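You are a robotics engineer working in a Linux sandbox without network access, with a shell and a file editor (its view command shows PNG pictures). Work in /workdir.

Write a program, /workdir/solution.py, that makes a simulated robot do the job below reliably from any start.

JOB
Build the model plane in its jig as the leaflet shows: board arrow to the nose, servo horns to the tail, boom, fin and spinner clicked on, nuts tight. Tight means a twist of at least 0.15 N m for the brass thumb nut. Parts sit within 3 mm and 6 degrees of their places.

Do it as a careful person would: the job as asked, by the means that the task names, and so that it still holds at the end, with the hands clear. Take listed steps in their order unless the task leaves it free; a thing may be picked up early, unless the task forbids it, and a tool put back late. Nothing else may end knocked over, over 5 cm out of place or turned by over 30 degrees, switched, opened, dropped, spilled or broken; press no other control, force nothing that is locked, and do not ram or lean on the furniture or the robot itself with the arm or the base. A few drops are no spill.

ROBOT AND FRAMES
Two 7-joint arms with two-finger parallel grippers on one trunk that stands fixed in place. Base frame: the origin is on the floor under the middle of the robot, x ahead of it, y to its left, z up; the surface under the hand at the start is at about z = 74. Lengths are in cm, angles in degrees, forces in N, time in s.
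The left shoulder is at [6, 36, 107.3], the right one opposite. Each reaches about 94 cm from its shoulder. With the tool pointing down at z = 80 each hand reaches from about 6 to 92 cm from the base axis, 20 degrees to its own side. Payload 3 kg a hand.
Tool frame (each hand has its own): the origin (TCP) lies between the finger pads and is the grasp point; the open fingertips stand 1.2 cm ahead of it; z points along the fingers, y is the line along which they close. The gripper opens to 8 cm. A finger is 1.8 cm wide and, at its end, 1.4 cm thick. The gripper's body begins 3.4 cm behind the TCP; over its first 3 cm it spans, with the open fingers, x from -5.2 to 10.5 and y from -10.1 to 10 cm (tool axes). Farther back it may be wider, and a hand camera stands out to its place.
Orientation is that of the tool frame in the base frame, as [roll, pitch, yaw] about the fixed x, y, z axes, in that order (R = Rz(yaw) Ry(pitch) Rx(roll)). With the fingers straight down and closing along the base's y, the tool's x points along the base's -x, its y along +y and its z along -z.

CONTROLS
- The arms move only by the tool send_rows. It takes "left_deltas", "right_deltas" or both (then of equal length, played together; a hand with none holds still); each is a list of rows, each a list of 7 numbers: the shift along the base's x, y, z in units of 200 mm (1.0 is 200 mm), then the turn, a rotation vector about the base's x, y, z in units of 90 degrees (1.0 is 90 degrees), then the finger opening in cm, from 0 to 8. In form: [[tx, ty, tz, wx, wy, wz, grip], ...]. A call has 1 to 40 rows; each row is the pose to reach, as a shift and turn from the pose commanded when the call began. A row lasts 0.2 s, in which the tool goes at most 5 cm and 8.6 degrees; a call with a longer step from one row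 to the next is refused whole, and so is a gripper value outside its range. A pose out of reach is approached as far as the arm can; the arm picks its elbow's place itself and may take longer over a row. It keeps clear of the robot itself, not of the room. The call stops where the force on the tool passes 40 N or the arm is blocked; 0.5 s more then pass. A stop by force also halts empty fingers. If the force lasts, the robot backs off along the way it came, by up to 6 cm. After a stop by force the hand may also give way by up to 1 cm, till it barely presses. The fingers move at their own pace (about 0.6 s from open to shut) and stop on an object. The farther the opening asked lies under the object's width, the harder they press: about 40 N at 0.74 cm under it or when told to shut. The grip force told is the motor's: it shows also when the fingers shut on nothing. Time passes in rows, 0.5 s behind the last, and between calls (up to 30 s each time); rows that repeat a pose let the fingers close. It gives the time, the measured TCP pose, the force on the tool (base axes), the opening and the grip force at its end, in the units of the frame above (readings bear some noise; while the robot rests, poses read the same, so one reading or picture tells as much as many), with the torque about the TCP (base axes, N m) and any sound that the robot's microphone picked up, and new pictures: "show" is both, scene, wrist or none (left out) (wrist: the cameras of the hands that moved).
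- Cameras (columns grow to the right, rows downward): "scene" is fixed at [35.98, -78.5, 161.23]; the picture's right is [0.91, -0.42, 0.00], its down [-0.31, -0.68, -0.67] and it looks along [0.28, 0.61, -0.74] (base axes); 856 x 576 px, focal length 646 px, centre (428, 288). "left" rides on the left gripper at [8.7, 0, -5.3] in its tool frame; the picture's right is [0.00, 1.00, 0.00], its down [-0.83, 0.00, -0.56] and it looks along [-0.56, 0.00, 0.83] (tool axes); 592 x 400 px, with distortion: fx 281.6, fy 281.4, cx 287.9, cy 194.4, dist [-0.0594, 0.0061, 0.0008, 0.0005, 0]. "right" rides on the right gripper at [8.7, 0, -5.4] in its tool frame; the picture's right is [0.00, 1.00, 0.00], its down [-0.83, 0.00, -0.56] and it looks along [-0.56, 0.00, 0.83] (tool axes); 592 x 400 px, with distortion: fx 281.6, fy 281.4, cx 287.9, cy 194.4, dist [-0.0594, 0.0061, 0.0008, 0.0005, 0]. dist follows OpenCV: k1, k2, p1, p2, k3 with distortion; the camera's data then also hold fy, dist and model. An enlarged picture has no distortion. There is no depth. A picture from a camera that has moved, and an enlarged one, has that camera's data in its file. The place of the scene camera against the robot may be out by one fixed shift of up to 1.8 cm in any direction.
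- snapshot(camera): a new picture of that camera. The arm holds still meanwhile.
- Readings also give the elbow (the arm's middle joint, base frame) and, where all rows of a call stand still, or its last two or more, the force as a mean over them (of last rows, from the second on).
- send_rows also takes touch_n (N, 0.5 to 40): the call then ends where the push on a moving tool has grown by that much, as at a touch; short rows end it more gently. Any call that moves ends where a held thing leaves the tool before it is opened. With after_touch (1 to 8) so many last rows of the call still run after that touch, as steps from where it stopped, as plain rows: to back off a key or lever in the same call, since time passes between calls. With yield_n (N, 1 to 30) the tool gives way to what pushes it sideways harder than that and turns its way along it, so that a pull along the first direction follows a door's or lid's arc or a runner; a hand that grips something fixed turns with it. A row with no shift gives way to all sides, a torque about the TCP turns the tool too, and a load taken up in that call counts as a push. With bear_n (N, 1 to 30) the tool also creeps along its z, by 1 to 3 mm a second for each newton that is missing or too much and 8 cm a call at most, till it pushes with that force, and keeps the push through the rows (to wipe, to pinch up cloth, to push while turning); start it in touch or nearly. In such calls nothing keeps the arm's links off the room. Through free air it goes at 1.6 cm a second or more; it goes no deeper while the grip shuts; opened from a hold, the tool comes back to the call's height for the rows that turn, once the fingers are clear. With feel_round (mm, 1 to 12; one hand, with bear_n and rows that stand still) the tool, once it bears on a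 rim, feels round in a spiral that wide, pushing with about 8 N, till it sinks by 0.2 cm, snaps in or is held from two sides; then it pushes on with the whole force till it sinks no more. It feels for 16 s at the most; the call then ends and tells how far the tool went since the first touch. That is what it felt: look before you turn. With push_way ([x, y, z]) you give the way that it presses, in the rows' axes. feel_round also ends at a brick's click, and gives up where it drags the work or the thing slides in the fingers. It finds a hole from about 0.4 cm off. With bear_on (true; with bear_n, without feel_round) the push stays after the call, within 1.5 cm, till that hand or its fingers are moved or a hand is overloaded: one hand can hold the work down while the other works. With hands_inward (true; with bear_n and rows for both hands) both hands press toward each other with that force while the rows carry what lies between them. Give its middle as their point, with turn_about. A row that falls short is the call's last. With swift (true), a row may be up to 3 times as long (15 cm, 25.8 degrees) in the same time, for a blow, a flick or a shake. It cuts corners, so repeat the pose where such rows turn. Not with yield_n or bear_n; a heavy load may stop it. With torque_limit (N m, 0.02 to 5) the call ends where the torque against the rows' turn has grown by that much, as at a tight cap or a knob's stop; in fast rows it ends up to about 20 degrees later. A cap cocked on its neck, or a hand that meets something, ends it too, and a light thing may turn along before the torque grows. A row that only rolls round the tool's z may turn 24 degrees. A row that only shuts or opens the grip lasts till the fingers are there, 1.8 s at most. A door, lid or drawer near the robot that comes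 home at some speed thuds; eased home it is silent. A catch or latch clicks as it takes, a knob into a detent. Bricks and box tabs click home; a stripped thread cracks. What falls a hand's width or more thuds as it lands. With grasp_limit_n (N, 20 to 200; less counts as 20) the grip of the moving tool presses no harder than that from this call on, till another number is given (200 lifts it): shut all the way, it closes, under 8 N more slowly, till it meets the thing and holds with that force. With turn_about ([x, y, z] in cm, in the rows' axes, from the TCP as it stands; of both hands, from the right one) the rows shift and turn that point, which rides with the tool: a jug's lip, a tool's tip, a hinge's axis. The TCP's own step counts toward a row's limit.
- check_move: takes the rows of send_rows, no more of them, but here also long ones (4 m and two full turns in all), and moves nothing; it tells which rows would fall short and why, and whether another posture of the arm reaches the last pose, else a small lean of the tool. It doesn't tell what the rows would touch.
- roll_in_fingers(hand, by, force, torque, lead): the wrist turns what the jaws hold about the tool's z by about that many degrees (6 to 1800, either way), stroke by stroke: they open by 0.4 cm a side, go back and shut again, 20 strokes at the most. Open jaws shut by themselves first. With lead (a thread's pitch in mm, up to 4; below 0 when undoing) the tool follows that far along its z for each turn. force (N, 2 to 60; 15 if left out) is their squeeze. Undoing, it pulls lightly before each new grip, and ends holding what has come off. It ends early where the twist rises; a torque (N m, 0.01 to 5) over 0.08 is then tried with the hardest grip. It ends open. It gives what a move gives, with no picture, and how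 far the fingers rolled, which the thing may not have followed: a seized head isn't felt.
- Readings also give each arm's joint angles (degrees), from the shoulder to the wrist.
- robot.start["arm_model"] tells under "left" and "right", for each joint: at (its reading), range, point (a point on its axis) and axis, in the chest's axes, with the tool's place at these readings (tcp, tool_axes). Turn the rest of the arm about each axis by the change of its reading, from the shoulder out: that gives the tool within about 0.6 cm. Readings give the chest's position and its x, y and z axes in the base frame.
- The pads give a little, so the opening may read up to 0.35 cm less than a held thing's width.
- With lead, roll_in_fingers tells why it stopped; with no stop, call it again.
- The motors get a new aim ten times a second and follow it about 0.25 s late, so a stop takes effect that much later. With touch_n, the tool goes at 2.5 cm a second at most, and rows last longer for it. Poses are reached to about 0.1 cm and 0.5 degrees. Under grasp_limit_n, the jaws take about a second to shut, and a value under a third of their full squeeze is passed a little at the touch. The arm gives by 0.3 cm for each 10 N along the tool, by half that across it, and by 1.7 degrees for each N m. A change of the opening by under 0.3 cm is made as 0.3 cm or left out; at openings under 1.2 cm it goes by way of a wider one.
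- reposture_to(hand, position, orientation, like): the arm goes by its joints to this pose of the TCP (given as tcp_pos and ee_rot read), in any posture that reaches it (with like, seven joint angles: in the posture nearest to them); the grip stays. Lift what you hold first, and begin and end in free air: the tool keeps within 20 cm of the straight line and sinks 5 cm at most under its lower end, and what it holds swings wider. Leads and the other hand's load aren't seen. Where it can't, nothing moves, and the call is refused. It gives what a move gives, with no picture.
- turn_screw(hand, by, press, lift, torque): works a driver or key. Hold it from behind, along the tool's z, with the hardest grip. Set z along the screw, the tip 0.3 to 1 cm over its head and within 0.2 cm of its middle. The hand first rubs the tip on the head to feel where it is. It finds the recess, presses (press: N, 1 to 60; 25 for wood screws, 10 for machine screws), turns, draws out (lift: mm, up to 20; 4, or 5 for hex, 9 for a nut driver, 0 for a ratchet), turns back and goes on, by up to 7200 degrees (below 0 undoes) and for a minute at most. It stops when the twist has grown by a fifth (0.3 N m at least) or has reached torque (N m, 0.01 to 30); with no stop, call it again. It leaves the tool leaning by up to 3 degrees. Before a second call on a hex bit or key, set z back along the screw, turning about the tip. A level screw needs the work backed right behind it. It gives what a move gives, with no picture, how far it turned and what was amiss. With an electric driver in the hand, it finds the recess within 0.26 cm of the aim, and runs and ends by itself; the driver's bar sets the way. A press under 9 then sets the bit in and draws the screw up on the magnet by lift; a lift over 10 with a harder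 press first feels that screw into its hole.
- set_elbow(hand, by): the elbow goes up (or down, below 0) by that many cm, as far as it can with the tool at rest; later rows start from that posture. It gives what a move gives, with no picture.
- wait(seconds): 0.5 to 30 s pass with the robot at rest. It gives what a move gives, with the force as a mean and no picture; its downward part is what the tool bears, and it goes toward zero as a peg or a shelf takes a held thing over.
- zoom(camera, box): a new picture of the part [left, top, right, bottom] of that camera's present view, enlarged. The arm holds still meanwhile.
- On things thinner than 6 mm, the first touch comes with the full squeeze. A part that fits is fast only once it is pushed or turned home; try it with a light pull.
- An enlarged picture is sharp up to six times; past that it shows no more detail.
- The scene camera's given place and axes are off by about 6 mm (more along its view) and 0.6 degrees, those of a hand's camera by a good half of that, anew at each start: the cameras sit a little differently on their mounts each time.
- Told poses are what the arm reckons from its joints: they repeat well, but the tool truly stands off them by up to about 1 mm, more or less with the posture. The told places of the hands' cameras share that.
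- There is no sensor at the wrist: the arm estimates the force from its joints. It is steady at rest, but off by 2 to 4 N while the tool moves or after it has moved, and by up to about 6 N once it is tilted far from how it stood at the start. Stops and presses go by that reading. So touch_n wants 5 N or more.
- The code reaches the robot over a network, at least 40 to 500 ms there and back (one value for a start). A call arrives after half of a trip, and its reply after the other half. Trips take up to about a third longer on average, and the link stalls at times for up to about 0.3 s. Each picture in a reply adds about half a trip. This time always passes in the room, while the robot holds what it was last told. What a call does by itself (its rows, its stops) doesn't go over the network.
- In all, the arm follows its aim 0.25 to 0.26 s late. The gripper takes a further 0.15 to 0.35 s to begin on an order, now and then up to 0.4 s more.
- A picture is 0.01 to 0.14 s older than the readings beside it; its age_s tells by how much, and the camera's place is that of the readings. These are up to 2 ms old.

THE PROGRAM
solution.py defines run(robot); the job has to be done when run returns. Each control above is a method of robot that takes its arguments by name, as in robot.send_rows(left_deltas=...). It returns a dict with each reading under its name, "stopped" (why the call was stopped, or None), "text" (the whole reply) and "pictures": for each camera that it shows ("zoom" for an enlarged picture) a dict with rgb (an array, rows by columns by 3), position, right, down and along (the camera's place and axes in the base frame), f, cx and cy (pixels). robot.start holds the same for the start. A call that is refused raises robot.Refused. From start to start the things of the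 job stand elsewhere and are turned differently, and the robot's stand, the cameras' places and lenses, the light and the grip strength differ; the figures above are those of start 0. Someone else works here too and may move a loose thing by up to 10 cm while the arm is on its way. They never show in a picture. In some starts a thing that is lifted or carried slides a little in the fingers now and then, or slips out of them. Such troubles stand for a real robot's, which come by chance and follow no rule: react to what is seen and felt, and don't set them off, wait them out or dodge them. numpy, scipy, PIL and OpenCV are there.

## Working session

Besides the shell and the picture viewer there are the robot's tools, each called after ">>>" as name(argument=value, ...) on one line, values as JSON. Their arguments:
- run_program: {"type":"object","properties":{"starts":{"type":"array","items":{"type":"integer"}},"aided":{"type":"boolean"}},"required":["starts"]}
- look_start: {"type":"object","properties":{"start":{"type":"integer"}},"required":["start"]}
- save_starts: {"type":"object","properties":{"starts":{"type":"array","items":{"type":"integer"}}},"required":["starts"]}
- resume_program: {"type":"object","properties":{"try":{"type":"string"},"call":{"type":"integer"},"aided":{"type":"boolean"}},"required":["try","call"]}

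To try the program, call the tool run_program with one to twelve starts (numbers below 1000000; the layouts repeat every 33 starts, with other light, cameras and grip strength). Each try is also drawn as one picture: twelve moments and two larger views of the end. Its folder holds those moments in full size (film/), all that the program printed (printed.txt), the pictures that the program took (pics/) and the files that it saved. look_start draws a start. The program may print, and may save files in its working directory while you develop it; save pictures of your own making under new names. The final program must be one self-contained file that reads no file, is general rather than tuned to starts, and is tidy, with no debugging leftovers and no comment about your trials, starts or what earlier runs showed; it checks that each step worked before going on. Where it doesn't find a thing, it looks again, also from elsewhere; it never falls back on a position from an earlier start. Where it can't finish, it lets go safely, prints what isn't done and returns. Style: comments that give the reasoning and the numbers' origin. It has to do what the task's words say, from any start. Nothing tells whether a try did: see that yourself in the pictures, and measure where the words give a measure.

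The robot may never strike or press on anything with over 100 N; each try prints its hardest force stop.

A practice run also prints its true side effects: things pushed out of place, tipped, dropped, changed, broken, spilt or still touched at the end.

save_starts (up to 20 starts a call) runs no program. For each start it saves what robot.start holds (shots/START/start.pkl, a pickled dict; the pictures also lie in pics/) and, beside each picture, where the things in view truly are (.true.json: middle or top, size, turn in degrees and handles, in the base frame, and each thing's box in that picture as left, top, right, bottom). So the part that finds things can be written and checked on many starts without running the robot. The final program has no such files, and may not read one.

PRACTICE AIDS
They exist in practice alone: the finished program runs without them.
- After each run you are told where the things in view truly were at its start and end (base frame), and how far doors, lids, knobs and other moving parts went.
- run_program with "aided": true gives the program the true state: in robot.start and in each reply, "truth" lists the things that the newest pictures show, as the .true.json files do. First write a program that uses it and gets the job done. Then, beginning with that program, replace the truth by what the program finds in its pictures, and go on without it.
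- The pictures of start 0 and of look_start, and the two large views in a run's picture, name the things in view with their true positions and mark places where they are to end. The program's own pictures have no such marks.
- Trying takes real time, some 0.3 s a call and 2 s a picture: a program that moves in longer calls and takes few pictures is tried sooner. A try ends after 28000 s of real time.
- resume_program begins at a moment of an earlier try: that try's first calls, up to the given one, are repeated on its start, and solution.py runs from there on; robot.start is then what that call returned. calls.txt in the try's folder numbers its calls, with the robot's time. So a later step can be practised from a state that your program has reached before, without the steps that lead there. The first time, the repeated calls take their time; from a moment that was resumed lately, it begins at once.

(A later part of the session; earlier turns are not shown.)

```bash
cd /workdir && cat src/f_arm.py src/g_grip.py src/e_chain.py
```

```text
# ----------------------------------------------------------------------------------------------
# Keeping clear of things, and moving an arm.
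# ----------------------------------------------------------------------------------------------

class Trouble(Exception):
    """A step went wrong; the message says what was seen or felt."""


class Obstacles:
    """Things to keep clear of, as (shape, pose) pairs, in a room whose table and walls go with the plane's frame."""

    FAR = 2.5
    # The wall behind the tail stands 65 cm or more from the tray's middle, the one behind the leaflet 45 cm.
    WALLS = np.array([(1, 0, 0, 64.5), (0, -1, 0, 44)], float)

    def __init__(self, plane, things):
        self.plane = plane
        self.points = np.vstack([apply(T, shape.cloud) for shape, T in things]).astype(np.float32)
        self.walls = self.WALLS @ inv(plane)

    @cached_property
    def tree(self):
        return cKDTree(self.points)

    def _room(self, points, radii=0):
        walls = (points @ self.walls[:, :3].T + self.walls[:, 3]).min(1)
        return (np.minimum(walls, points[:, 2] - self.plane[2, 3]) - radii).min()

    def _local(self, T, low, high):
        local = (self.points - T[:3, 3].astype(np.float32)) @ T[:3, :3].astype(np.float32)
        for k in range(3):
            local = local[(local[:, k] > low[k] - self.FAR) & (local[:, k] < high[k] + self.FAR)]
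        return local

    def gap(self, shape, T):
        """The gap between a shape and the things, up to FAR."""
        local = self._local(T, shape.middle - shape.size / 2, shape.middle + shape.size / 2)
        return -shape.depth(local).max(initial=-self.FAR)

    def hand_gaps(self, T, opening):
        """The gaps of the fingers to things, and of the gripper's body to things, table and walls."""
        local = self._local(T, (-5.2, -10.3, -17), (10.75, 10.3, 1.2))
        near = local[(np.abs(local[:, 0]) < 1 + self.FAR) & (local[:, 2] > -3.4 - self.FAR)]
        near[:, 1] = np.abs(near[:, 1]) - opening / 2
        tips = -FINGER.depth(near[near[:, 1] < 2.6 + self.FAR]).max(initial=-self.FAR)
        body = -PALM.depth(local[local[:, 2] < -3.4 + self.FAR]).max(initial=-self.FAR)
        return tips, min(body, self._room(apply(T, PALM.points)))

    def arm_gap(self, balls, other):
        """The gap of an arm's balls to the room and the things; to the other arm's balls 4 cm more are kept."""
        centres, radii = balls
        apart = np.linalg.norm(centres[:, None] - other[0], axis=2) - radii[:, None] - other[1] - 4
        things = self.tree.query(centres[2:], distance_upper_bound=12)[0] - radii[2:]
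        return min(apart.min(), things.min(), self._room(centres, radii + 1))


class Arm:
    """One arm with its gripper and camera.  `aim` is the pose last commanded, `tool` the one last read."""

    def __init__(self, robot, side):
        self.robot, self.side = robot, side
        self.chain, self.camera = Chain(robot.start, side), Camera()
        self.read(robot.start)
        self.aim, self.opening, self.clicks = self.tool, 8.0, 0
        lens = robot.start["pictures"][side]
        self.lens = Picture(lens, self.camera)
        self.mount = inv(self.tool) @ self.lens.told
        # It waits high up by its own shoulder, where the other arm never needs to go.
        self.parking = shift(36, 34 if side == "left" else -40, 112) @ DOWN
        self.parked = self.chain.posture(self.parking)[0]

    def balls(self, q):
        """Balls round the arm and its gripper, for the other arm to avoid."""
        centres, radii = self.chain.balls(q)
        return np.vstack([centres, apply(self.chain.forward(q), [(2, 0, -6)])]), np.r_[radii, 11]

    def read(self, reply):
        value = {key[len(self.side) + 1:]: reply[key] for key in reply if key.startswith(self.side + "_")}
        self.tool = pose(Rotation.from_euler("xyz", value["ee_rot"], degrees=True).as_matrix(), value["tcp_pos"])
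        self.q, self.gap = np.array(value["joint angles"], float), value["finger_gap"]
        self.force = np.array(value.get("mean force", value["contact_force"]), float)
        self.reply = reply

    def call(self, control, **arguments):
        reply = getattr(self.robot, control)(**arguments)
        if self.side + "_tcp_pos" in reply:
            self.read(reply)
        self.clicks += any(line.startswith("heard") and ("snap" in line or "click" in line) for line in reply["text"].splitlines())
        return reply

    def rows(self, poses, opening=None, **options):
        """Goes through the poses; returns why it was stopped, if it was."""
        self.opening = self.opening if opening is None else float(np.clip(opening, 0, 8))
        deltas = [[*((T - self.aim)[:3, 3] / 20), *(rotvec(T @ inv(self.aim)) / (np.pi / 2)), self.opening] for T in poses]
        reply = self.call("send_rows", **{self.side + "_deltas": np.array(deltas).tolist()}, **options)
        self.aim = self.tool if reply["stopped"] or "bear_n" in options else poses[-1]
        if "left the tool" in (reply["stopped"] or ""):
            raise Trouble(reply["stopped"])
        return reply["stopped"]

    def line(self, T, step=3.0, start=None):
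        """Poses from the aim to T, at most `step` cm and twice as many degrees apart."""
        start = self.aim if start is None else start
        count = int(np.clip(np.ceil(max(np.linalg.norm((T - start)[:3, 3]), angle_between(T, start) / 2) / step), 1, 30))
        return [blend(start, T, (k + 1) / count) for k in range(count)]

    def go(self, T, step=1.5, **options):
        """Goes straight to T, where nothing should be in the way."""
        if np.abs(T - self.aim).max() > 1e-4 and self.rows(self.line(T, step), **options):
            raise Trouble(self.reply["stopped"])

    def feel(self, T, newtons=6.0, step=0.2):
        """Goes slowly toward T till it touches something; returns how far it still is from there."""
        start, way = self.aim, (T - self.aim)[:3, 3]
        if self.rows(self.line(T, step), touch_n=newtons):
            self.aim = blend(start, T, (self.tool - start)[:3, 3] @ way / (way @ way + 1e-9))
        return (T - self.tool)[:3, 3]

    def bear(self, way, newtons, **options):
        """Pushes that way with this force, going along as far as things give."""
        self.rows([self.aim] * 3, bear_n=newtons, push_way=way.tolist(), **options)

    def jaws(self, opening):
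        if abs(opening - self.opening) > 0.01:
            self.rows([self.aim], opening)

    def swing_to(self, q, T, depth=0):
        """Goes by its joints to the posture q of the pose T, in two halves where the robot refuses the whole."""
        try:
            reply = self.call("reposture_to", hand=self.side, position=T[:3, 3].tolist(), like=q.tolist(),
                              orientation=Rotation.from_matrix(T[:3, :3]).as_euler("xyz", degrees=True).tolist())
        except self.robot.Refused as refusal:
            if depth > 1:
                raise Trouble(f"the {self.side} arm can't go there: {refusal}")
            half = (self.q + q) / 2
            self.swing_to(half, self.chain.forward(half), depth + 1)
            return self.swing_to(q, T, depth + 1)
        self.aim = self.tool if reply["stopped"] else T
        if reply["stopped"]:
            raise Trouble(reply["stopped"])

    def camera_pose(self, T):
        return T @ self.mount @ self.camera.error

    def picture(self, middle=None, radius=0.0):
        """A picture: the whole view, or enlarged round a ball.  Past six times, it would show no more detail."""
        if middle is None:
            data = self.call("snapshot", camera=self.side)["pictures"][self.side]
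        else:
            size, local = np.array([self.lens.width, self.lens.height]), apply(inv(self.camera_pose(self.tool)), middle)
            span = size * np.clip(2 * radius * self.lens.f / max(local[2], 3) / size[1], 1 / 6, 1)
            corner = np.clip(self.lens.pixels(local) - span / 2, 0, size - span)
            box = np.r_[np.floor(corner), np.minimum(np.ceil(corner + span), size)].astype(int).tolist()
            data = self.call("zoom", camera=self.side, box=box)["pictures"]["zoom"]
        return Picture(data, self.camera, fingers(self.tool, self.gap))


# ----------------------------------------------------------------------------------------------
# Grips, and the room that the hand needs for them.
# ----------------------------------------------------------------------------------------------

class Front:
    """How far ahead along z a shape reaches over each point of the xy plane, when it is grown by a margin."""

    def __init__(self, shape, grown, cell):
        self.cell, self.low = cell, shape.points.min(0)[:2] - grown - 2 * cell
        self.high, self.most = shape.points.max(0)[:2] + grown + 2 * cell, shape.points[:, 2].max() + grown
        xy = np.stack(np.meshgrid(*map(np.arange, self.low, self.high + cell, (cell, cell)), indexing="ij"), -1)
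        self.z = np.full(xy.shape[:2], -np.inf, np.float32)
        for solid in shape.solids:
            rise = np.where(np.abs(solid.planes[:, 2]) < 1e-6, 1e-6, solid.planes[:, 2])
            meets = (grown - solid.planes[:, 3] - xy @ solid.planes[:, :2].T) / rise
            ahead, behind = meets[..., rise > 0].min(2), meets[..., rise < 0].max(2)
            self.z = np.where(ahead > behind, np.maximum(self.z, ahead), self.z)
        self.z[[0, -1]] = self.z[:, [0, -1]] = -np.inf

    def travel(self, x, y, z, sideways, most):
        """How far the shape can go along z, up to `most`, before it meets a point: for each shift along x."""
        near = (y > self.low[1]) & (y < self.high[1]) & (z < most + self.most) \
            & (x > self.low[0] + sideways[0]) & (x < self.high[0] + sideways[-1])
        i = np.clip(((x[near] - sideways[:, None] - self.low[0]) / self.cell + 0.5).astype(int), 0, len(self.z) - 1)
        j = ((y[near] - self.low[1]) / self.cell + 0.5).astype(int)
        return (z[near] - self.z[i, j]).min(1, initial=most + 1)


class Margin:
    """The gaps to keep: from each open pad to the part, from the fingers and from the body to all else."""

    def __init__(self, pads, tips, body, cost):
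        self.pads, self.tips, self.body, self.cost = pads, tips, body, cost

    @cached_property
    def fronts(self):
        return Front(FINGER, self.tips, 0.02), Front(PALM, self.body, 0.15)

    def travel(self, points, width, sideways, most, give=0.17):
        """How far the tool can go along its z among these points, while its fingers are free to open, and to
        squeeze till the pads have given."""
        x, y, z = points[points[:, 2] > -24].T
        beside = np.abs(y) - np.clip(np.abs(y) - 0.7, width / 2 - give, width / 2 + self.pads)
        return np.minimum(self.fronts[0].travel(x, beside, z, sideways, most), self.fronts[1].travel(x, y, z, sideways, most))


# A part on the table is known to about 1 mm; in the fuselage, the part itself guides the hand.
TAKING = Margin(0.6, 0.3, 1.0, 0), Margin(0.3, 0.12, 0.5, 1.5)
LEAVING = Margin(0.35, 0.17, 0.8, 0), Margin(0.12, 0.08, 0.4, 1.0)
OWN = Margin(0.5, 0.1, 0.5, 0)


class Grip:
    """The tool's axes on a site of a part.  T is the tool's pose in the part's frame with the TCP in the site's
    middle; from there it may be shifted `sideways` (tool x) and `deeper` (tool z), at the `costs` of that grid."""

    def __init__(self, shape, site, sign, angle):
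        axis, self.bounds, self.cost = site
        y, u, v = np.roll(np.eye(3), -axis, 0)
        z = np.cos(np.radians(angle)) * u + np.sin(np.radians(angle)) * v
        self.T = pose(np.c_[np.cross(sign * y, z), sign * y, z], self.bounds.mean(1))
        self.shape, self.axis, self.width = shape, axis, np.ptp(self.bounds[axis])
        wide, _, deep = np.abs(self.T[:3, :3].T) @ np.ptp(self.bounds, axis=1) / 2
        self.sideways = np.linspace(-1, 1, 15) * (wide + 0.3)
        self.deeper = np.arange(-deep - 0.9, deep + 0.3, 0.05)

    @cached_property
    def costs(self):
        sizes = np.delete(np.ptp(self.bounds, axis=1), self.axis)
        spans = [np.linspace(a, b, 2 + int((b - a) / 0.1))[:1 + 99 * (k != self.axis and b > a)]
                 for k, (a, b) in enumerate(self.bounds)]
        x, _, z = apply(inv(self.T), list(itertools.product(*spans))).T
        # The pad is 1.8 cm square and ends 1.2 cm ahead of the TCP; its outer mm isn't counted on.
        covered = (np.abs(x - self.sideways[:, None]) < 0.78).astype(float) @ (np.abs(z[:, None] - self.deeper - 0.3) < 0.8)
        share = covered / len(x) / np.prod(np.minimum(1.6 / np.maximum(sizes, 1e-3), 1))
        costs = 3 * (1 - np.minimum(share, 1)) ** 2 + 0.25 * np.abs(self.sideways)[:, None] + 0.1 * np.abs(self.deeper + 0.3)
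        free = OWN.travel(apply(inv(self.T), self.shape.cloud), self.width, self.sideways, self.deeper[-1], -OWN.tips - 0.04)
        return np.where((share > 0.28) & (self.deeper < free[:, None]), self.cost + costs, np.inf)

    def at(self, index):
        i, j = np.unravel_index(index, self.costs.shape)
        return self.T @ shift(self.sideways[i], 0, self.deeper[j])

    def crowding(self, T, points, table, margins):
        """Over the grid of shifts: the cost of the widest margin that fits, when the part has the pose T."""
        tool, costs = T @ self.T, np.full(self.costs.shape, np.inf)
        height = tool[2, 3] - table + tool[2, 0] * self.sideways[:, None] + tool[2, 2] * self.deeper
        local = None
        for margin in reversed(margins):
            tips = (FINGER.points + (0, self.width / 2 + margin.pads, 0)) * np.array([[(1, 1, 1)], [(1, -1, 1)]])
            lowest = min((tips @ tool[2, :3]).min() - min(margin.tips, 0.17), (PALM.points @ tool[2, :3]).min() - margin.body)
            fits = (height + lowest > 0) & np.isfinite(self.costs)
            if not fits.any():
                break
            local = (points - tool[:3, 3].astype(np.float32)) @ tool[:3, :3].astype(np.float32) if local is None else local
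            costs[fits & (self.deeper < margin.travel(local, self.width, self.sideways, self.deeper[-1])[:, None])] = margin.cost
        return costs


# ----------------------------------------------------------------------------------------------
# The arm's joints and the gripper's shape.
# ----------------------------------------------------------------------------------------------

DOWN = turn(Y, 180)

# The gripper in its tool frame, from the given figures and from pictures of it.  A finger is drawn from its pad outward.
FINGER = Shape([box(-0.9, 0.9, 0, 1.47, -0.6, 1.2, "black"),
                slab([(0.85, -0.5), (1.55, -0.5), (2.6, -2.1), (1.75, -2.1)], -1.0, 1.0, "white", SIDEWAYS),
                box(-1.05, 1.05, 1.2, 2.6, -3.4, -2.1, "white")], step=0.3, slack=0.08)
PALM = Shape([slab([(s * x, z) for s in SIDES for x, z in ((1.8, -3.4), (2.1, -4.2), (2.7, -9))], -10.3, 10.3, "white", turn(X, 90)),
              box(-5.2, -2, -1.7, 1.7, -8, -4.6, "black"),
              slab([(7.2, -6.3), (9.5, -5), (10.75, -6.85), (8.55, -8.25)], -1.4, 1.4, "black", turn(X, 90)),
              slab([(2.5, -8.9), (8.3, -6.7), (8.5, -7.7), (2.5, -10)], -1.4, 1.4, "black", turn(X, 90)),
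              lathe(0, 0, [(-11, 3.4), (-9, 3.4)], "white", 10), lathe(0, 0, [(-17, 4.6), (-11, 4.6)], "white", 10),
              box(-3.2, 3.2, 0, 9.3, -14.7, -11.3, "white")], step=1.0, slack=0.08)


def fingers(T, opening):
    """The two fingers as (shape, pose) pairs; nothing else of the gripper shows in its camera."""
    return [(FINGER, T @ turn(Z, angle) @ shift(0, opening / 2, 0)) for angle in (0, 180)]


def swing(axis, p, q):
    """The angle about the axis that takes p to q."""
    return np.arctan2(np.cross(p, q) @ axis, np.sum(p * q, -1) - (p @ axis) * (q @ axis))


def two_swings(outer, inner, p, q):
    """Angles about two square axes that take p to q, inner one first: both answers, on a new first axis."""
    with np.errstate(invalid="ignore"):
        rest = np.sqrt(np.sum(p * p, -1) - (p @ inner) ** 2 - (q @ outer) ** 2)
    between = (p @ inner)[..., None] * inner + (q @ outer)[..., None] * outer \
        + np.stack([rest, -rest])[..., None] * np.cross(outer, inner)
    return swing(outer, between, q), swing(inner, p, between)


class Chain:
    """The seven joints of one arm.  The first three meet in the shoulder, the fifth and sixth in the wrist."""

    def __init__(self, start, side):
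        model = start["arm_model"][side]
        chest = pose(np.array(start["chest axes"], float).T, start["chest position"])
        self.at, self.range = np.array(model["at"], float), np.array(model["range"], float)
        self.points, self.axes = apply(chest, model["point"]), unit(np.array(model["axis"]) @ chest[:3, :3].T)
        self.tool = chest @ pose(Rotation.from_matrix(np.array(model["tool_axes"]).T).as_matrix(), model["tcp"])
        self.shoulder = self.points[0]

    def links(self, q):
        """How each link has moved from where the model shows it."""
        T, out = np.eye(4), []
        for point, axis, angle in zip(self.points, self.axes, np.radians(q - self.at)):
            R = rotation(axis * angle)
            T = T @ pose(R, point - R @ point)
            out.append(T)
        return out

    def forward(self, q):
        return self.links(q)[-1] @ self.tool

    def balls(self, q):
        """Centres and radii of balls that enclose elbow, forearm and wrist.  The wrist bulges along joint 6, and
        the housing of joint 7 ends 29 cm behind the TCP."""
        links = self.links(q)
        elbow, wrist = (apply(links[k], self.points[k]) for k in (3, 4))
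        across = 6.5 * links[4][:3, :3] @ self.axes[5]
        fore = wrist + 0.3 * (elbow - wrist)
        housing = apply(links[6] @ self.tool, [(0, 0, -11), (0, 0, -19), (0, 0, -26)])
        return (np.array([elbow, (elbow + wrist) / 2, fore + across, fore - across, wrist + across, wrist - across,
                          wrist, *housing]), np.array([11, 9, 6, 6, 6, 6, 6.5, 6, 6.5, 6.5]))

    def solutions(self, T, last):
        """The postures that reach T with these angles of joint 7, in closed form (Paden and Kahan)."""
        a, S, P4, W, P7 = self.axes, *self.points[[0, 3, 4, 6]]
        moved = T @ inv(self.tool)
        R = moved[:3, :3] @ spin(a[6], -np.radians(last - self.at[6]))
        to_shoulder = S - apply(moved, P7) - R @ (W - P7)
        u, v = W - P4, S - P4
        bend = swing(a[3], u, v)
        with np.errstate(invalid="ignore"):
            d4 = bend - np.sign(bend) * np.arccos((u @ u + v @ v - np.sum(to_shoulder ** 2, 1))
                                                  / (2 * np.linalg.norm(u) * np.linalg.norm(v)))
        d5, d6 = two_swings(a[4], a[5], np.einsum("nij,ni->nj", R, to_shoulder), spin(a[3], -d4) @ v - u)
        upper = R @ np.swapaxes(spin(a[3], d4) @ spin(a[4], d5) @ spin(a[5], d6), -1, -2)
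        d1, d2 = two_swings(a[0], a[1], a[2], upper @ a[2])
        d3 = swing(a[2], a[1], np.swapaxes(spin(a[0], d1) @ spin(a[1], d2), -1, -2) @ upper @ a[1])
        q = np.stack(np.broadcast_arrays(*np.degrees(np.broadcast_arrays(d1, d2, d3, d4, d5, d6)),
                                         last - self.at[6]), -1).reshape(-1, 7) + self.at
        middle = self.range.mean(1)
        q = (q - middle + 180) % 360 - 180 + middle
        return q[np.isfinite(q).all(1)]

    def strain(self, q):
        """How awkward postures are: elbow swung aside, joints near their ends, arm stretched (straight at 27)."""
        # The elbow's bend follows from the distance alone, so it may come closer to its end than the others.
        margin = np.minimum(q - self.range[:, 0], self.range[:, 1] - q + (0, 0, 0, 4, 0, 0, 0))
        aside = np.sin(np.radians(q[:, 1])) * np.sin(np.radians(q[:, 2]))
        cost = (aside / 0.45) ** 2 + (q[:, 2] / 90) ** 2 + (q[:, 4] / 110) ** 4 \
            + np.sum((np.maximum(28 - margin, 0) / 16) ** 2, 1) + (np.maximum(70 - q[:, 3], 0) / 22) ** 2
        return np.where((margin.min(1) > 7) & (q[:, 3] > 40), cost, np.inf)

    def posture(self, T, near=None):
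        """The least awkward posture for T (of those like `near`) and its strain, or (None, inf)."""
        # Where the arm lies in one plane, its elbow swings far for a tiny turn of joint 7: look closely there.
        flat = -np.degrees(swing(self.axes[6], self.points[4] - self.points[6],
                                 apply(self.tool @ inv(T), self.shoulder) - self.points[6])) + self.at[6]
        close = np.r_[0, np.outer(SIDES, 0.02 * 1.35 ** np.arange(19)).ravel()]
        best, last = (None, np.inf), np.r_[np.arange(*self.range[6], 4.0), flat + close, flat + 180 + close]
        for _ in range(3):
            q = self.solutions(T, last)
            cost = self.strain(q)
            rank = cost if near is None else cost + np.sum(((q - near) / 25) ** 2, 1)
            if not np.isfinite(cost).any():
                break
            best = q[rank.argmin()], cost[rank.argmin()]
            if abs(best[0][2]) < 5 and near is None:
                break
            last = best[0][6] + close
        return best
```

```bash
cd /workdir && cat src/h_bench.py src/d_kinds.py
```

```text
# ----------------------------------------------------------------------------------------------
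# The bench: what stands where, and free moves between those things.
# ----------------------------------------------------------------------------------------------

TABLE = 74.0
STAND = Shape(FUSELAGE.solids + JIG.solids, step=0.2)


def looking(arm, eye, at, up):
    """The tool pose that puts the arm's camera at `eye`, looking at a point, with the picture's top toward `up`."""
    along = unit(np.subtract(at, eye))
    right = unit(np.cross(along, up))
    return pose(np.c_[right, np.cross(along, right), along], eye) @ inv(arm.mount @ arm.camera.error)


class Bench:
    def __init__(self, robot):
        self.robot = robot
        self.arms = [Arm(robot, side) for side in ("left", "right")]
        self.plane, self.leaflet, self.parts = None, None, [Part(kind) for kind in KIT]

    def things(self, *but):
        fixed = [(FUSELAGE, self.plane), (JIG, self.plane), (NEXT_BENCH, self.plane), (LEAFLET, self.leaflet)]
        return [(shape, T) for shape, T in fixed + [(p.shape, p.T) for p in self.parts if p not in but] if T is not None]

    def obstacles(self, *but):
        return Obstacles(self.plane, self.things(*but))

    def log(self, *words):
        print(*words)

    def other(self, arm):
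        return self.arms[arm is self.arms[0]]

    def room(self, arm, T, q, obstacles, opening, load=None):
        """The least gap round an arm in this posture, while the other is parked; `load` is (shape, pose in the tool)."""
        other = self.other(arm)
        # The balls are generous, and the fingertips end 1.2 cm ahead of the TCP.
        gaps = [*obstacles.hand_gaps(T, opening), T[2, 3] - self.plane[2, 3] - 1.2,
                obstacles.arm_gap(arm.chain.balls(q), other.balls(other.parked)) + 2.5]
        if load is not None:
            shape, place = load[0], T @ load[1]
            gaps += [obstacles.gap(shape, place), apply(place, shape.points)[:, 2].min() - self.plane[2, 3]]
        return min(gaps)

    def way_out(self, arm, T, start, *among):
        """The nearest pose and posture with 2 cm of room that a straight line leads to from these, or None."""
        least = self.room(arm, T, start, *among)
        if least >= 2:
            return T, start
        back, aside = -T[:3, 2], self.plane[:3, 1] * np.sign(apply(inv(self.plane), T[:3, 3])[1])
        for way in unit([Z, Z + back, back, Z + aside, Z + 3 * aside, Z + unit(arm.chain.shoulder - T[:3, 3])]):
            q = start
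            for distance in (0.6, 1.3, *np.arange(2.1, 18, 1.2)):
                here, last = shift(*distance * way) @ T, q
                q = arm.chain.posture(here, last)[0]
                room = -1 if q is None or np.abs(q - last).max() > 25 else self.room(arm, here, q, *among)
                if room >= 2:
                    return here, q
                if room < min(least - 0.05, 0.25):
                    break
        return None

    def route(self, arm, start, end, *among):
        """Poses and postures that lead from start to end, or None.  The first and the last leg are straight; between
        them the arm goes by its joints, on a path that is known to about a cm, and as low as there is room."""
        def raised(T, q, z):
            # Far out, the arm can only rise by drawing in as well.
            for back in (0, 3, 6, 10):
                high = shift(*back * unit((arm.chain.shoulder - T[:3, 3]) * (1, 1, 0)) + (0, 0, z - T[2, 3])) @ T
                posture = arm.chain.posture(high, q)[0]
                if posture is not None:
                    return high, posture
            return None, None

        first, last = self.way_out(arm, *start, *among), self.way_out(arm, *end, *among)
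        for z in self.plane[2, 3] + np.array([0, 12, 16, 20, 25, 30, 36]) if first and last else ():
            way = [first] + [raised(T, q, z) for T, q in (first, last) if z > T[2, 3] + 1] + [last]
            if all(q is not None for _, q in way):
                path = np.vstack([np.linspace(a, b, int(np.abs(b - a)[:6].sum() / 3 + abs(b - a)[6] / 8) + 2)
                                  for (_, a), (_, b) in zip(way, way[1:])])
                if all(self.room(arm, arm.chain.forward(q), q, *among) > 1.5 for k in range(5) for q in path[k::5]):
                    return way + [end]
        return None

    def travel(self, arm, T, q=None, part=None):
        """Takes the arm, and the part that it may hold, through free air to the pose T."""
        q = arm.chain.posture(T)[0] if q is None else q
        load = None if part is None else (part.shape, part.in_hand)
        way = q is not None and self.route(arm, (arm.aim, arm.q), (T, q), self.obstacles(part), arm.gap, load)
        if not way:
            raise Trouble(f"no free way for the {arm.side} arm")
        arm.go(way[0][0])
        for place, posture in way[1:-1]:
            arm.swing_to(posture, place)
        arm.go(T)

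    def park(self, arm):
        if np.linalg.norm((arm.tool - arm.parking)[:3, 3]) > 1:
            self.travel(arm, arm.parking, arm.parked)

    def find_jig(self, pictures):
        """The plane's frame, from the jig's wood and then from the edges of jig and fuselage."""
        views = [View(picture, []) for picture in pictures]
        wood = Pattern(Shape(JIG.solids + [box(-13, 13, -4.5, 4.5, 6.58, 9.13, "lid")]), np.eye(4), "wood", 700)
        # The task gives the table's height; the jig stands before the robot with the nose to its right.
        trials = np.array(list(itertools.product(range(40, 86, 2), range(-30, 41, 2), np.radians(range(-110, -69, 8)))))
        right, seen = wood.agreement(views, trials, TABLE)
        best = trials[np.argmax(right - 0.4 * seen)]
        _, share, T = max(wood.search(views, best, TABLE, best[2:]), default=(0, 0, np.eye(4)))
        fit = Fit(STAND, T, pictures, (1, 1, 0.3, 1e-3, 1e-3, 3), 1.2)
        return fit.T if share > 0.45 and fit.support > 0.42 else None

    def stations(self, arm):
        """Where the camera takes stock: over both sides of the jig, then close to the fuselage from three sides."""
        s = 1 if arm.side == "right" else -1
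        outer, inner, mid = 37 * s - 3, 12 * s - 3, 3 * s
        return [((outer, -19, 40), (outer, -15, 0), -Y), ((inner, -19, 40), (inner, -15, 0), -Y),
                ((mid, -11, 27), (mid, 0, 8), -Y), ((mid + 11 * s, 0, 27), (mid, 0, 8), s * X),
                ((mid, 10, 27), (mid, 0, 8), Y), ((inner, 16, 36), (inner, 13, 0), Y), ((outer, 16, 36), (outer, 13, 0), Y)]

    def look_from(self, arm, eye, at, up):
        """Takes the camera there, or as far toward there as the arm goes with ease; returns whether it went."""
        for back in np.arange(0, 20, 2.5):
            T = looking(arm, eye + back * unit((arm.chain.shoulder - eye) * (1, 1, 0)), at, up)
            q, strain = arm.chain.posture(T)
            if strain < 4 and self.route(arm, (arm.aim, arm.q), (T, q), self.obstacles(), arm.gap):
                self.travel(arm, T, q)
                return True
        return False

    def survey(self):
        pictures = []
        for arm in self.arms:
            self.park(self.other(arm))
            arm.jaws(8)
            for eye, at, up in self.stations(arm):
                if self.look_from(arm, *apply(self.plane, [eye, at]), self.plane[:3, :3] @ up):
                    pictures.append(arm.picture())
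        return pictures

    def calibrate(self, pictures):
        """Finds the plane's frame and both cameras' true mounts from the fuselage as each picture shows it."""
        cameras = [arm.camera for arm in self.arms]
        for slack in (2.0, 0.5, 0.3):
            # The task gives the mounts' scatter, and that the table is level and at z = 74.
            spread = np.r_[9, 9, 0.1, 1e-5, 1e-5, 1, np.tile([0.4, 0.4, 0.6, 0.007, 0.007, 0.007], 2)]
            so_far = np.r_[0, 0, self.plane[2, 3] - TABLE, 0, 0, 0,
                           np.ravel([(camera.error[:3, 3], rotvec(camera.error)) for camera in cameras])]
            sightings = []
            for picture in pictures:
                fit = Fit(STAND, self.plane, [picture], (1, 1, 1, 1, 1, 1), slack, pivot=self.plane[:3, 3])
                if fit.support > 0.5 and fit.count > 150:
                    # A camera that truly sits elsewhere shows the fuselage moved the other way.
                    M = inv(fit.frame) @ picture.T
                    by_mount = np.block([[M[:3, :3], np.cross(M[:3, 3], M[:3, :3], axis=0)], [np.zeros((3, 3)), M[:3, :3]]])
                    J = np.hstack([np.eye(6)] + [-by_mount * (picture.camera is camera) for camera in cameras])
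                    # The arm's own reckoning is off by some 0.6 mm and 0.08 degrees, differently in each posture.
                    wobble = by_mount @ np.diag([0.06] * 3 + [0.0014] * 3)
                    sightings.append((J, fit.moved, np.linalg.inv(fit.covariance + wobble @ wobble.T)))
            step = np.zeros(18)
            for k in range(4):
                H, b = np.diag(spread ** -2), -so_far / spread ** 2
                for J, moved, weight in sightings:
                    rest = moved - J @ step
                    weight = weight / (1 + rest @ weight @ rest / 12) if k else weight
                    H, b = H + J.T @ weight @ J, b + J.T @ weight @ moved
                step = np.linalg.solve(H, b)
            self.plane = shift(*step[:3]) @ self.plane @ turn(Z, np.degrees(step[5]))
            for camera, error in zip(cameras, step[6:].reshape(2, 6)):
                camera.error = camera.error @ nudge(error)
        self.log("cal", len(sightings), show(self.plane), [show(c.error) for c in cameras], "rest", np.std([(m - J @ step)[:3] for J, m, _ in sightings], 0))
        return all(sum(J[:, k:k + 6].any() for J, _, _ in sightings) >= 3 for k in (6, 12))

    def find_leaflet(self, pictures):
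        """The leaflet's pose: its face is white, and it stands behind the jig."""
        views = [View(picture, [(STAND, self.plane)]) for picture in pictures]
        face = apply(turn(X, 58), [(x, y, 0) for x in np.arange(-20.5, 21) for y in (0.5, 1.5, 3)]
                     + [(s * 20.5, y, 0) for s in SIDES for y in range(4, 14)])
        beside = [(x, y, 0) for x in np.arange(-20.5, 21) for y in (-0.5, -1.5)] \
            + [(s * x, y, 0) for s in SIDES for x in (21.5, 22.5) for y in np.arange(0, 4, 0.4)]
        trials = [self.plane @ shift(x, y, 0) @ turn(Z, a) for x in range(-12, 9) for y in np.arange(17, 31, 0.5) for a in range(-6, 7, 2)]
        contrast = np.zeros(len(trials))
        for points, sign in ((face, 1), (beside, -1)):
            points = np.array([apply(T, points) for T in trials])
            white, seen = np.sum([view.sample(0, points) for view in views], 0).sum(2)
            contrast += sign * white / (seen + 1)
        fit = Fit(LEAFLET, trials[contrast.argmax()], pictures, (1, 1, 0.05, 0.1, 0.1, 2), 1.0, others=[(STAND, self.plane)],
                  region=lambda points: points[:, 1] < 0.63 * points[:, 2] + 0.1)
        self.log("leaflet", contrast.max(), fit.support, show(inv(self.plane) @ fit.T))
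        return fit.T if contrast.max() > 0.15 and fit.support > 0.6 else None

    def on_table(self, point):
        x, y, _ = apply(inv(self.plane), point)
        return -64 < x < 54 and -43 < y < 43

    def settle(self, part, T, pictures, slack):
        """Fits a part that lies on the table to the edges in these pictures."""
        near = [p for p in pictures if p.inside(p.project(apply(T, part.shape.middle)), -20)]
        near = sorted(near, key=lambda p: -p.scale(T[:3, 3]))[:5]
        tilt = 4 if part.kind is SPINNER else 0.1
        fit = Fit(part.shape, T, near, (slack, slack, 0.05, tilt, tilt, 60 * slack / part.shape.radius), slack,
                  others=self.things(part))
        fit.T = part.kind.levelled(fit.T)
        return fit

    def locate(self, parts, pictures, dropped=False):
        """Looks for these parts in the pictures; those that aren't found are left without a pose."""
        for part in parts:
            part.T = None
        views = [View(picture, self.things()) for picture in pictures]
        for kind in dict.fromkeys(part.kind for part in parts):
            found = candidates(kind.patterns if dropped else kind.patterns[:kind.usual], views, self.plane[2, 3], self.on_table)
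            found = [(merit, share, T, apply(T, kind.shape.middle)) for merit, share, T in found if share > 0.55]
            wanted = [part for part in parts if part.kind is kind]
            while wanted and found:
                # Colours tell the place; which way the part lies there, its edges tell better.
                most, _, _, middle = found[0]
                here = [np.linalg.norm(f[3] - middle) < max(0.5 * kind.shape.radius, 1.0) for f in found]
                rivals = []
                for merit, share, T, _ in itertools.compress(found, here):
                    if merit > 0.6 * most and len(rivals) < 6 and not any(kind.same(T, other, 0.5, 8) for _, other in rivals):
                        rivals.append((share, T))
                found = [f for f, taken in zip(found, here) if not taken]
                fits = [(self.settle(wanted[0], T, pictures, 0.6), share) for share, T in rivals]
                fit, share = max(fits, key=lambda f: f[0].support + 0.7 * f[1])
                self.log(f"{kind.name:18s} merit {most:.2f}", " ".join(f"{s:.2f}/{f.support:.2f}" for f, s in fits), show(fit.T))
                if fit.support > 0.4:
                    wanted.pop(0).T = kind.grounded(fit.T, self.plane[2, 3])
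                    for view in views:
                        view.strike(kind.shape, fit.T)


# ----------------------------------------------------------------------------------------------
# The parts: how each can lie, where it can be held, and where it goes.
# ----------------------------------------------------------------------------------------------

def spins(count):
    return [turn(Z, 360 * k / count) for k in range(count)]


def site(axis, x, y, z, cost=0.0):
    """Two opposite faces (or lines, on a round body) for the pads: those of this box across that axis.
    The cost marks a poorer hold, such as one far from where the part is pushed home."""
    return axis, np.array([x, y, z], float), cost


class Kind:
    """`rests` are the ways it lies on the table as turns about x and y, the `usual` first ones being those of a
    part that was laid out rather than dropped.  `alike` are the turns that leave it looking the same."""

    def __init__(self, name, shape, keys, rests, sites, alike=1, usual=1):
        self.name, self.shape, self.keys, self.sites, self.usual = name, shape, keys.split(), sites, usual
        self.alike, self.round = spins(alike), alike > 4
        turns = [turn(X, a) @ turn(Y, b) for a, b in rests]
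        self.rests = [shift(0, 0, -apply(R, shape.points)[:, 2].min()) @ R for R in turns]

    def same(self, A, B, cm, degrees):
        """Whether two poses of it agree that well."""
        slant = np.degrees(np.arccos(np.clip(A[:3, 2] @ B[:3, 2], -1, 1)))
        return np.linalg.norm(apply(A, self.shape.middle) - apply(B, self.shape.middle)) < cm \
            and (slant if self.round else min(angle_between(A @ S, B) for S in self.alike)) < degrees

    def levelled(self, T):
        """The same pose, but of a round part on its side with its y axis level."""
        if self.round and abs(T[2, 2]) < 0.7:
            return T @ turn(Z, np.degrees(np.arctan2(-T[2, 1], -T[2, 0])))
        return T

    def grounded(self, T, z):
        """The pose raised or lowered to rest on the level z."""
        return shift(0, 0, z - apply(T, self.shape.points)[:, 2].min()) @ T

    def settled(self, T, z):
        """The pose that it comes to when let go on the level z."""
        ups = np.array([S[:3, :3] @ rest[2, :3] for rest in self.rests for S in self.alike]) @ T[:3, :3].T
        middle = apply(T, self.shape.middle)
        rock = pose(rotation(np.cross(ups[ups[:, 2].argmax()], Z)), middle) @ shift(*-middle)
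        return self.levelled(self.grounded(rock @ T, z))

    @cached_property
    def grips(self):
        """Half a turn brings a round part's grips onto those with the fingers swapped."""
        return [Grip(self.shape, site, sign, angle) for site in self.sites for sign in SIDES[self.round:]
                for angle in range(0, 360, 10)]

    @cached_property
    def patterns(self):
        """One for each rest, by the first of the key paints that shows in it."""
        return [next(p for p in (Pattern(self.shape, rest, key) for key in self.keys) if p.shows) for rest in self.rests]


UP, OVER, LEFT, RIGHT, FRONT, BACK = (0, 0), (180, 0), (90, 0), (-90, 0), (0, 90), (0, -90)

SERVO = Kind("servo", servo_shape(), "white", [UP, LEFT, RIGHT],
             [site(1, (-1.4, 1.4), (-0.65, 0.65), (0, 2.6)), site(0, (-1.95, 1.95), (-0.64, 0.64), (1.85, 2.05), 1)])
RECEIVER = Kind("receiver", receiver_shape(), "purple", [UP, LEFT, FRONT],
                [site(1, (-0.95, 0.95), (-2, 2), (0.15, 1.65)), site(0, (-1.1, 1.1), (-1.85, 1.85), (0.15, 1.65))], 2)
BATTERY = Kind("battery", battery_shape(), "yellow", [UP, OVER, LEFT],
               [site(1, (-2.85, 2.85), (-1.5, 1.5), (0.25, 1.95)), site(0, (-3.1, 3.1), (-1.25, 1.25), (0.25, 1.95), 1)], 2)
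SPACER = Kind("spacer", spacer_shape(), "blue", [UP, FRONT], [site(1, (0, 0), (-0.6, 0.6), (0.05, 1.25))], 24)
BOARD = Kind("board", board_shape(), "mint", [UP, OVER],
             [site(1, (-1.1, 1.1), (-2.5, 2.5), (0, 1.1)),
              *[site(0, (-1.1, 1.1), (y - 0.25, y + 0.25), (0.16, 1.1), 2) for y in (-2.25, 2.25)]])
BOOM = Kind("boom", boom_shape(), "orange", [UP, LEFT, RIGHT],
            [site(1, (-2, 2), (-1, 1), (0, 2)), site(2, (-2, 2), (-1, 1), (0, 2), 2),
             *[site(axis, (x - 2.3, x + 2.3), (-0.7, 0.7), (0, 1.4), 1) for axis in (1, 2) for x in (-4.4, -9)],
             site(1, (-15.8, -11.4), (-1, 1), (0, 1.4), 2), site(0, (-15.05, -12.15), (0, 0), (1.4, 3.65), 2)], usual=3)
TAILPLANE = Kind("tailplane", tailplane_shape(), "card", [UP, OVER],
                 [site(1, (-2.2, 2.2), (-0.8, 0.8), (0.3, 1.2)), site(0, (-2.2, 2.2), (-0.8, 0.8), (0.3, 1.2), 0.5)])
FIN = Kind("fin", fin_shape(), "card", [(96.4, 0), (-96.4, 0), UP],
           [site(0, (-2.2, 2.2), (-0.9, 0.9), (0, 1.4)), site(1, (-2.2, 2.2), (-0.9, 0.9), (0, 1.4)),
            site(2, (-2.2, 2.2), (-0.9, -0.3), (0, 1.4), 2), site(2, (-2.2, 2.2), (0.3, 0.9), (0, 1.4), 2)], usual=2)
WINGS = [Kind(f"{paint}-tipped wing", wing_shape(s, paint), paint + " card", [UP, (180 + 12 * s, 0)],
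              [site(1, (-2.4, 2.4), (-0.9, 0.9), (0.3, 3)), site(0, (-2.4, 2.4), (-0.9, 0.9), (0.3, 3), 0.3)])
         for s, paint in ((1, "red"), (-1, "green"))]
BRIDGE = Kind("bridge", bridge_shape(), "orange", [UP],
              [site(0, (-1.3, 1.3), (y - 2, y + 2), (0, 0.79), abs(y) / 3) for y in (0, 4.7)], 2)
NUT = Kind("thumb nut", nut_shape(), "brass", [UP, OVER, FRONT], [site(1, (0, 0), (-1.2, 1.2), (0.4, 1.25))], 24)
MOTOR = Kind("motor", motor_shape(), "red", [UP, (0, 101.7)], [site(1, (0, 0), (-1.4, 1.4), (0.4, 2.82))], 4)
PROPELLER = Kind("propeller", propeller_shape(), "black", [UP], [site(1, (0, 0), (-0.75, 0.75), (0, 1))], 2)
SPINNER = Kind("spinner", spinner_shape(), "white", [(0, 97), UP], [site(1, (0, 0), (-1.1, 1.1), (0, 1.16))], 24, usual=2)

# Large and distinct parts are looked for first, so that their pixels can't be taken for a smaller one's.
KIT = [*WINGS, TAILPLANE, FIN, BOOM, BRIDGE, BATTERY, PROPELLER, MOTOR, BOARD, RECEIVER, *[NUT] * 2, *[SPACER] * 4,
       *[SERVO] * 2, SPINNER]


class Part:
    """One piece of the kit.  T is its pose (None while unknown), `in_hand` its pose in the tool that holds it."""

    def __init__(self, kind):
        self.kind, self.shape = kind, kind.shape
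        self.T, self.in_hand, self.last_seen, self.mounted = None, None, None, False


class Step:
    """One part's place, as a pose in the frame of what it goes on: an earlier step's part, or else the fuselage.

    It comes in against `out` (in that frame) and is guided over the last `lead` cm.  `fix` is how it is made fast.
    """

    def __init__(self, kind, place, lead, on=None, out=Z, fix=None):
        self.kind, self.place, self.lead, self.on, self.out, self.fix = kind, place, lead, on, np.array(out), fix
        self.part = None


def leaflet_steps():
    """The steps in the leaflet's order.  Heights are sums of the parts' own; leads are those of pegs and pockets."""
    boom = Step(BOOM, shift(-15.21, 0, PAD_TOP), 1.63, fix="click")
    motor = Step(MOTOR, shift(13.09, 0, SHAFT_Z) @ turn(Y, 90), 3.1)
    return [*[Step(SERVO, shift(-5.8, 1.7 * s, FLOOR), 1.0) for s in SIDES],
            Step(RECEIVER, shift(-10.4, 0, FLOOR), 0.6), Step(BATTERY, shift(9.2, 0, FLOOR), 0.8),
            *[Step(SPACER, shift(1.8 * s, 1.8 * t, FLOOR), 2.4) for s in SIDES for t in SIDES],
            Step(BOARD, shift(0, 0, FLOOR + 1.3), 1.1), boom,
            Step(TAILPLANE, shift(-13.6, 0, 1.4), 2.4, boom), Step(FIN, shift(-13.6, 0, 2.6), 1.2, boom, fix="click"),
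            *[Step(wing, shift(2.8, 5.5 * s, PAD_TOP), 4.84) for wing, s in zip(WINGS, (1, -1))],
            Step(BRIDGE, shift(4.0, 0, PAD_TOP + 3.0), 1.84),
            *[Step(NUT, shift(4.0, 5.5 * s, PAD_TOP + 3.79), 1.05, fix="thread") for s in SIDES], motor,
            Step(PROPELLER, shift(0, 0, 3.35), 2.13, motor), Step(SPINNER, shift(0, 0, 4.35), 1.13, motor, fix="click")]
```

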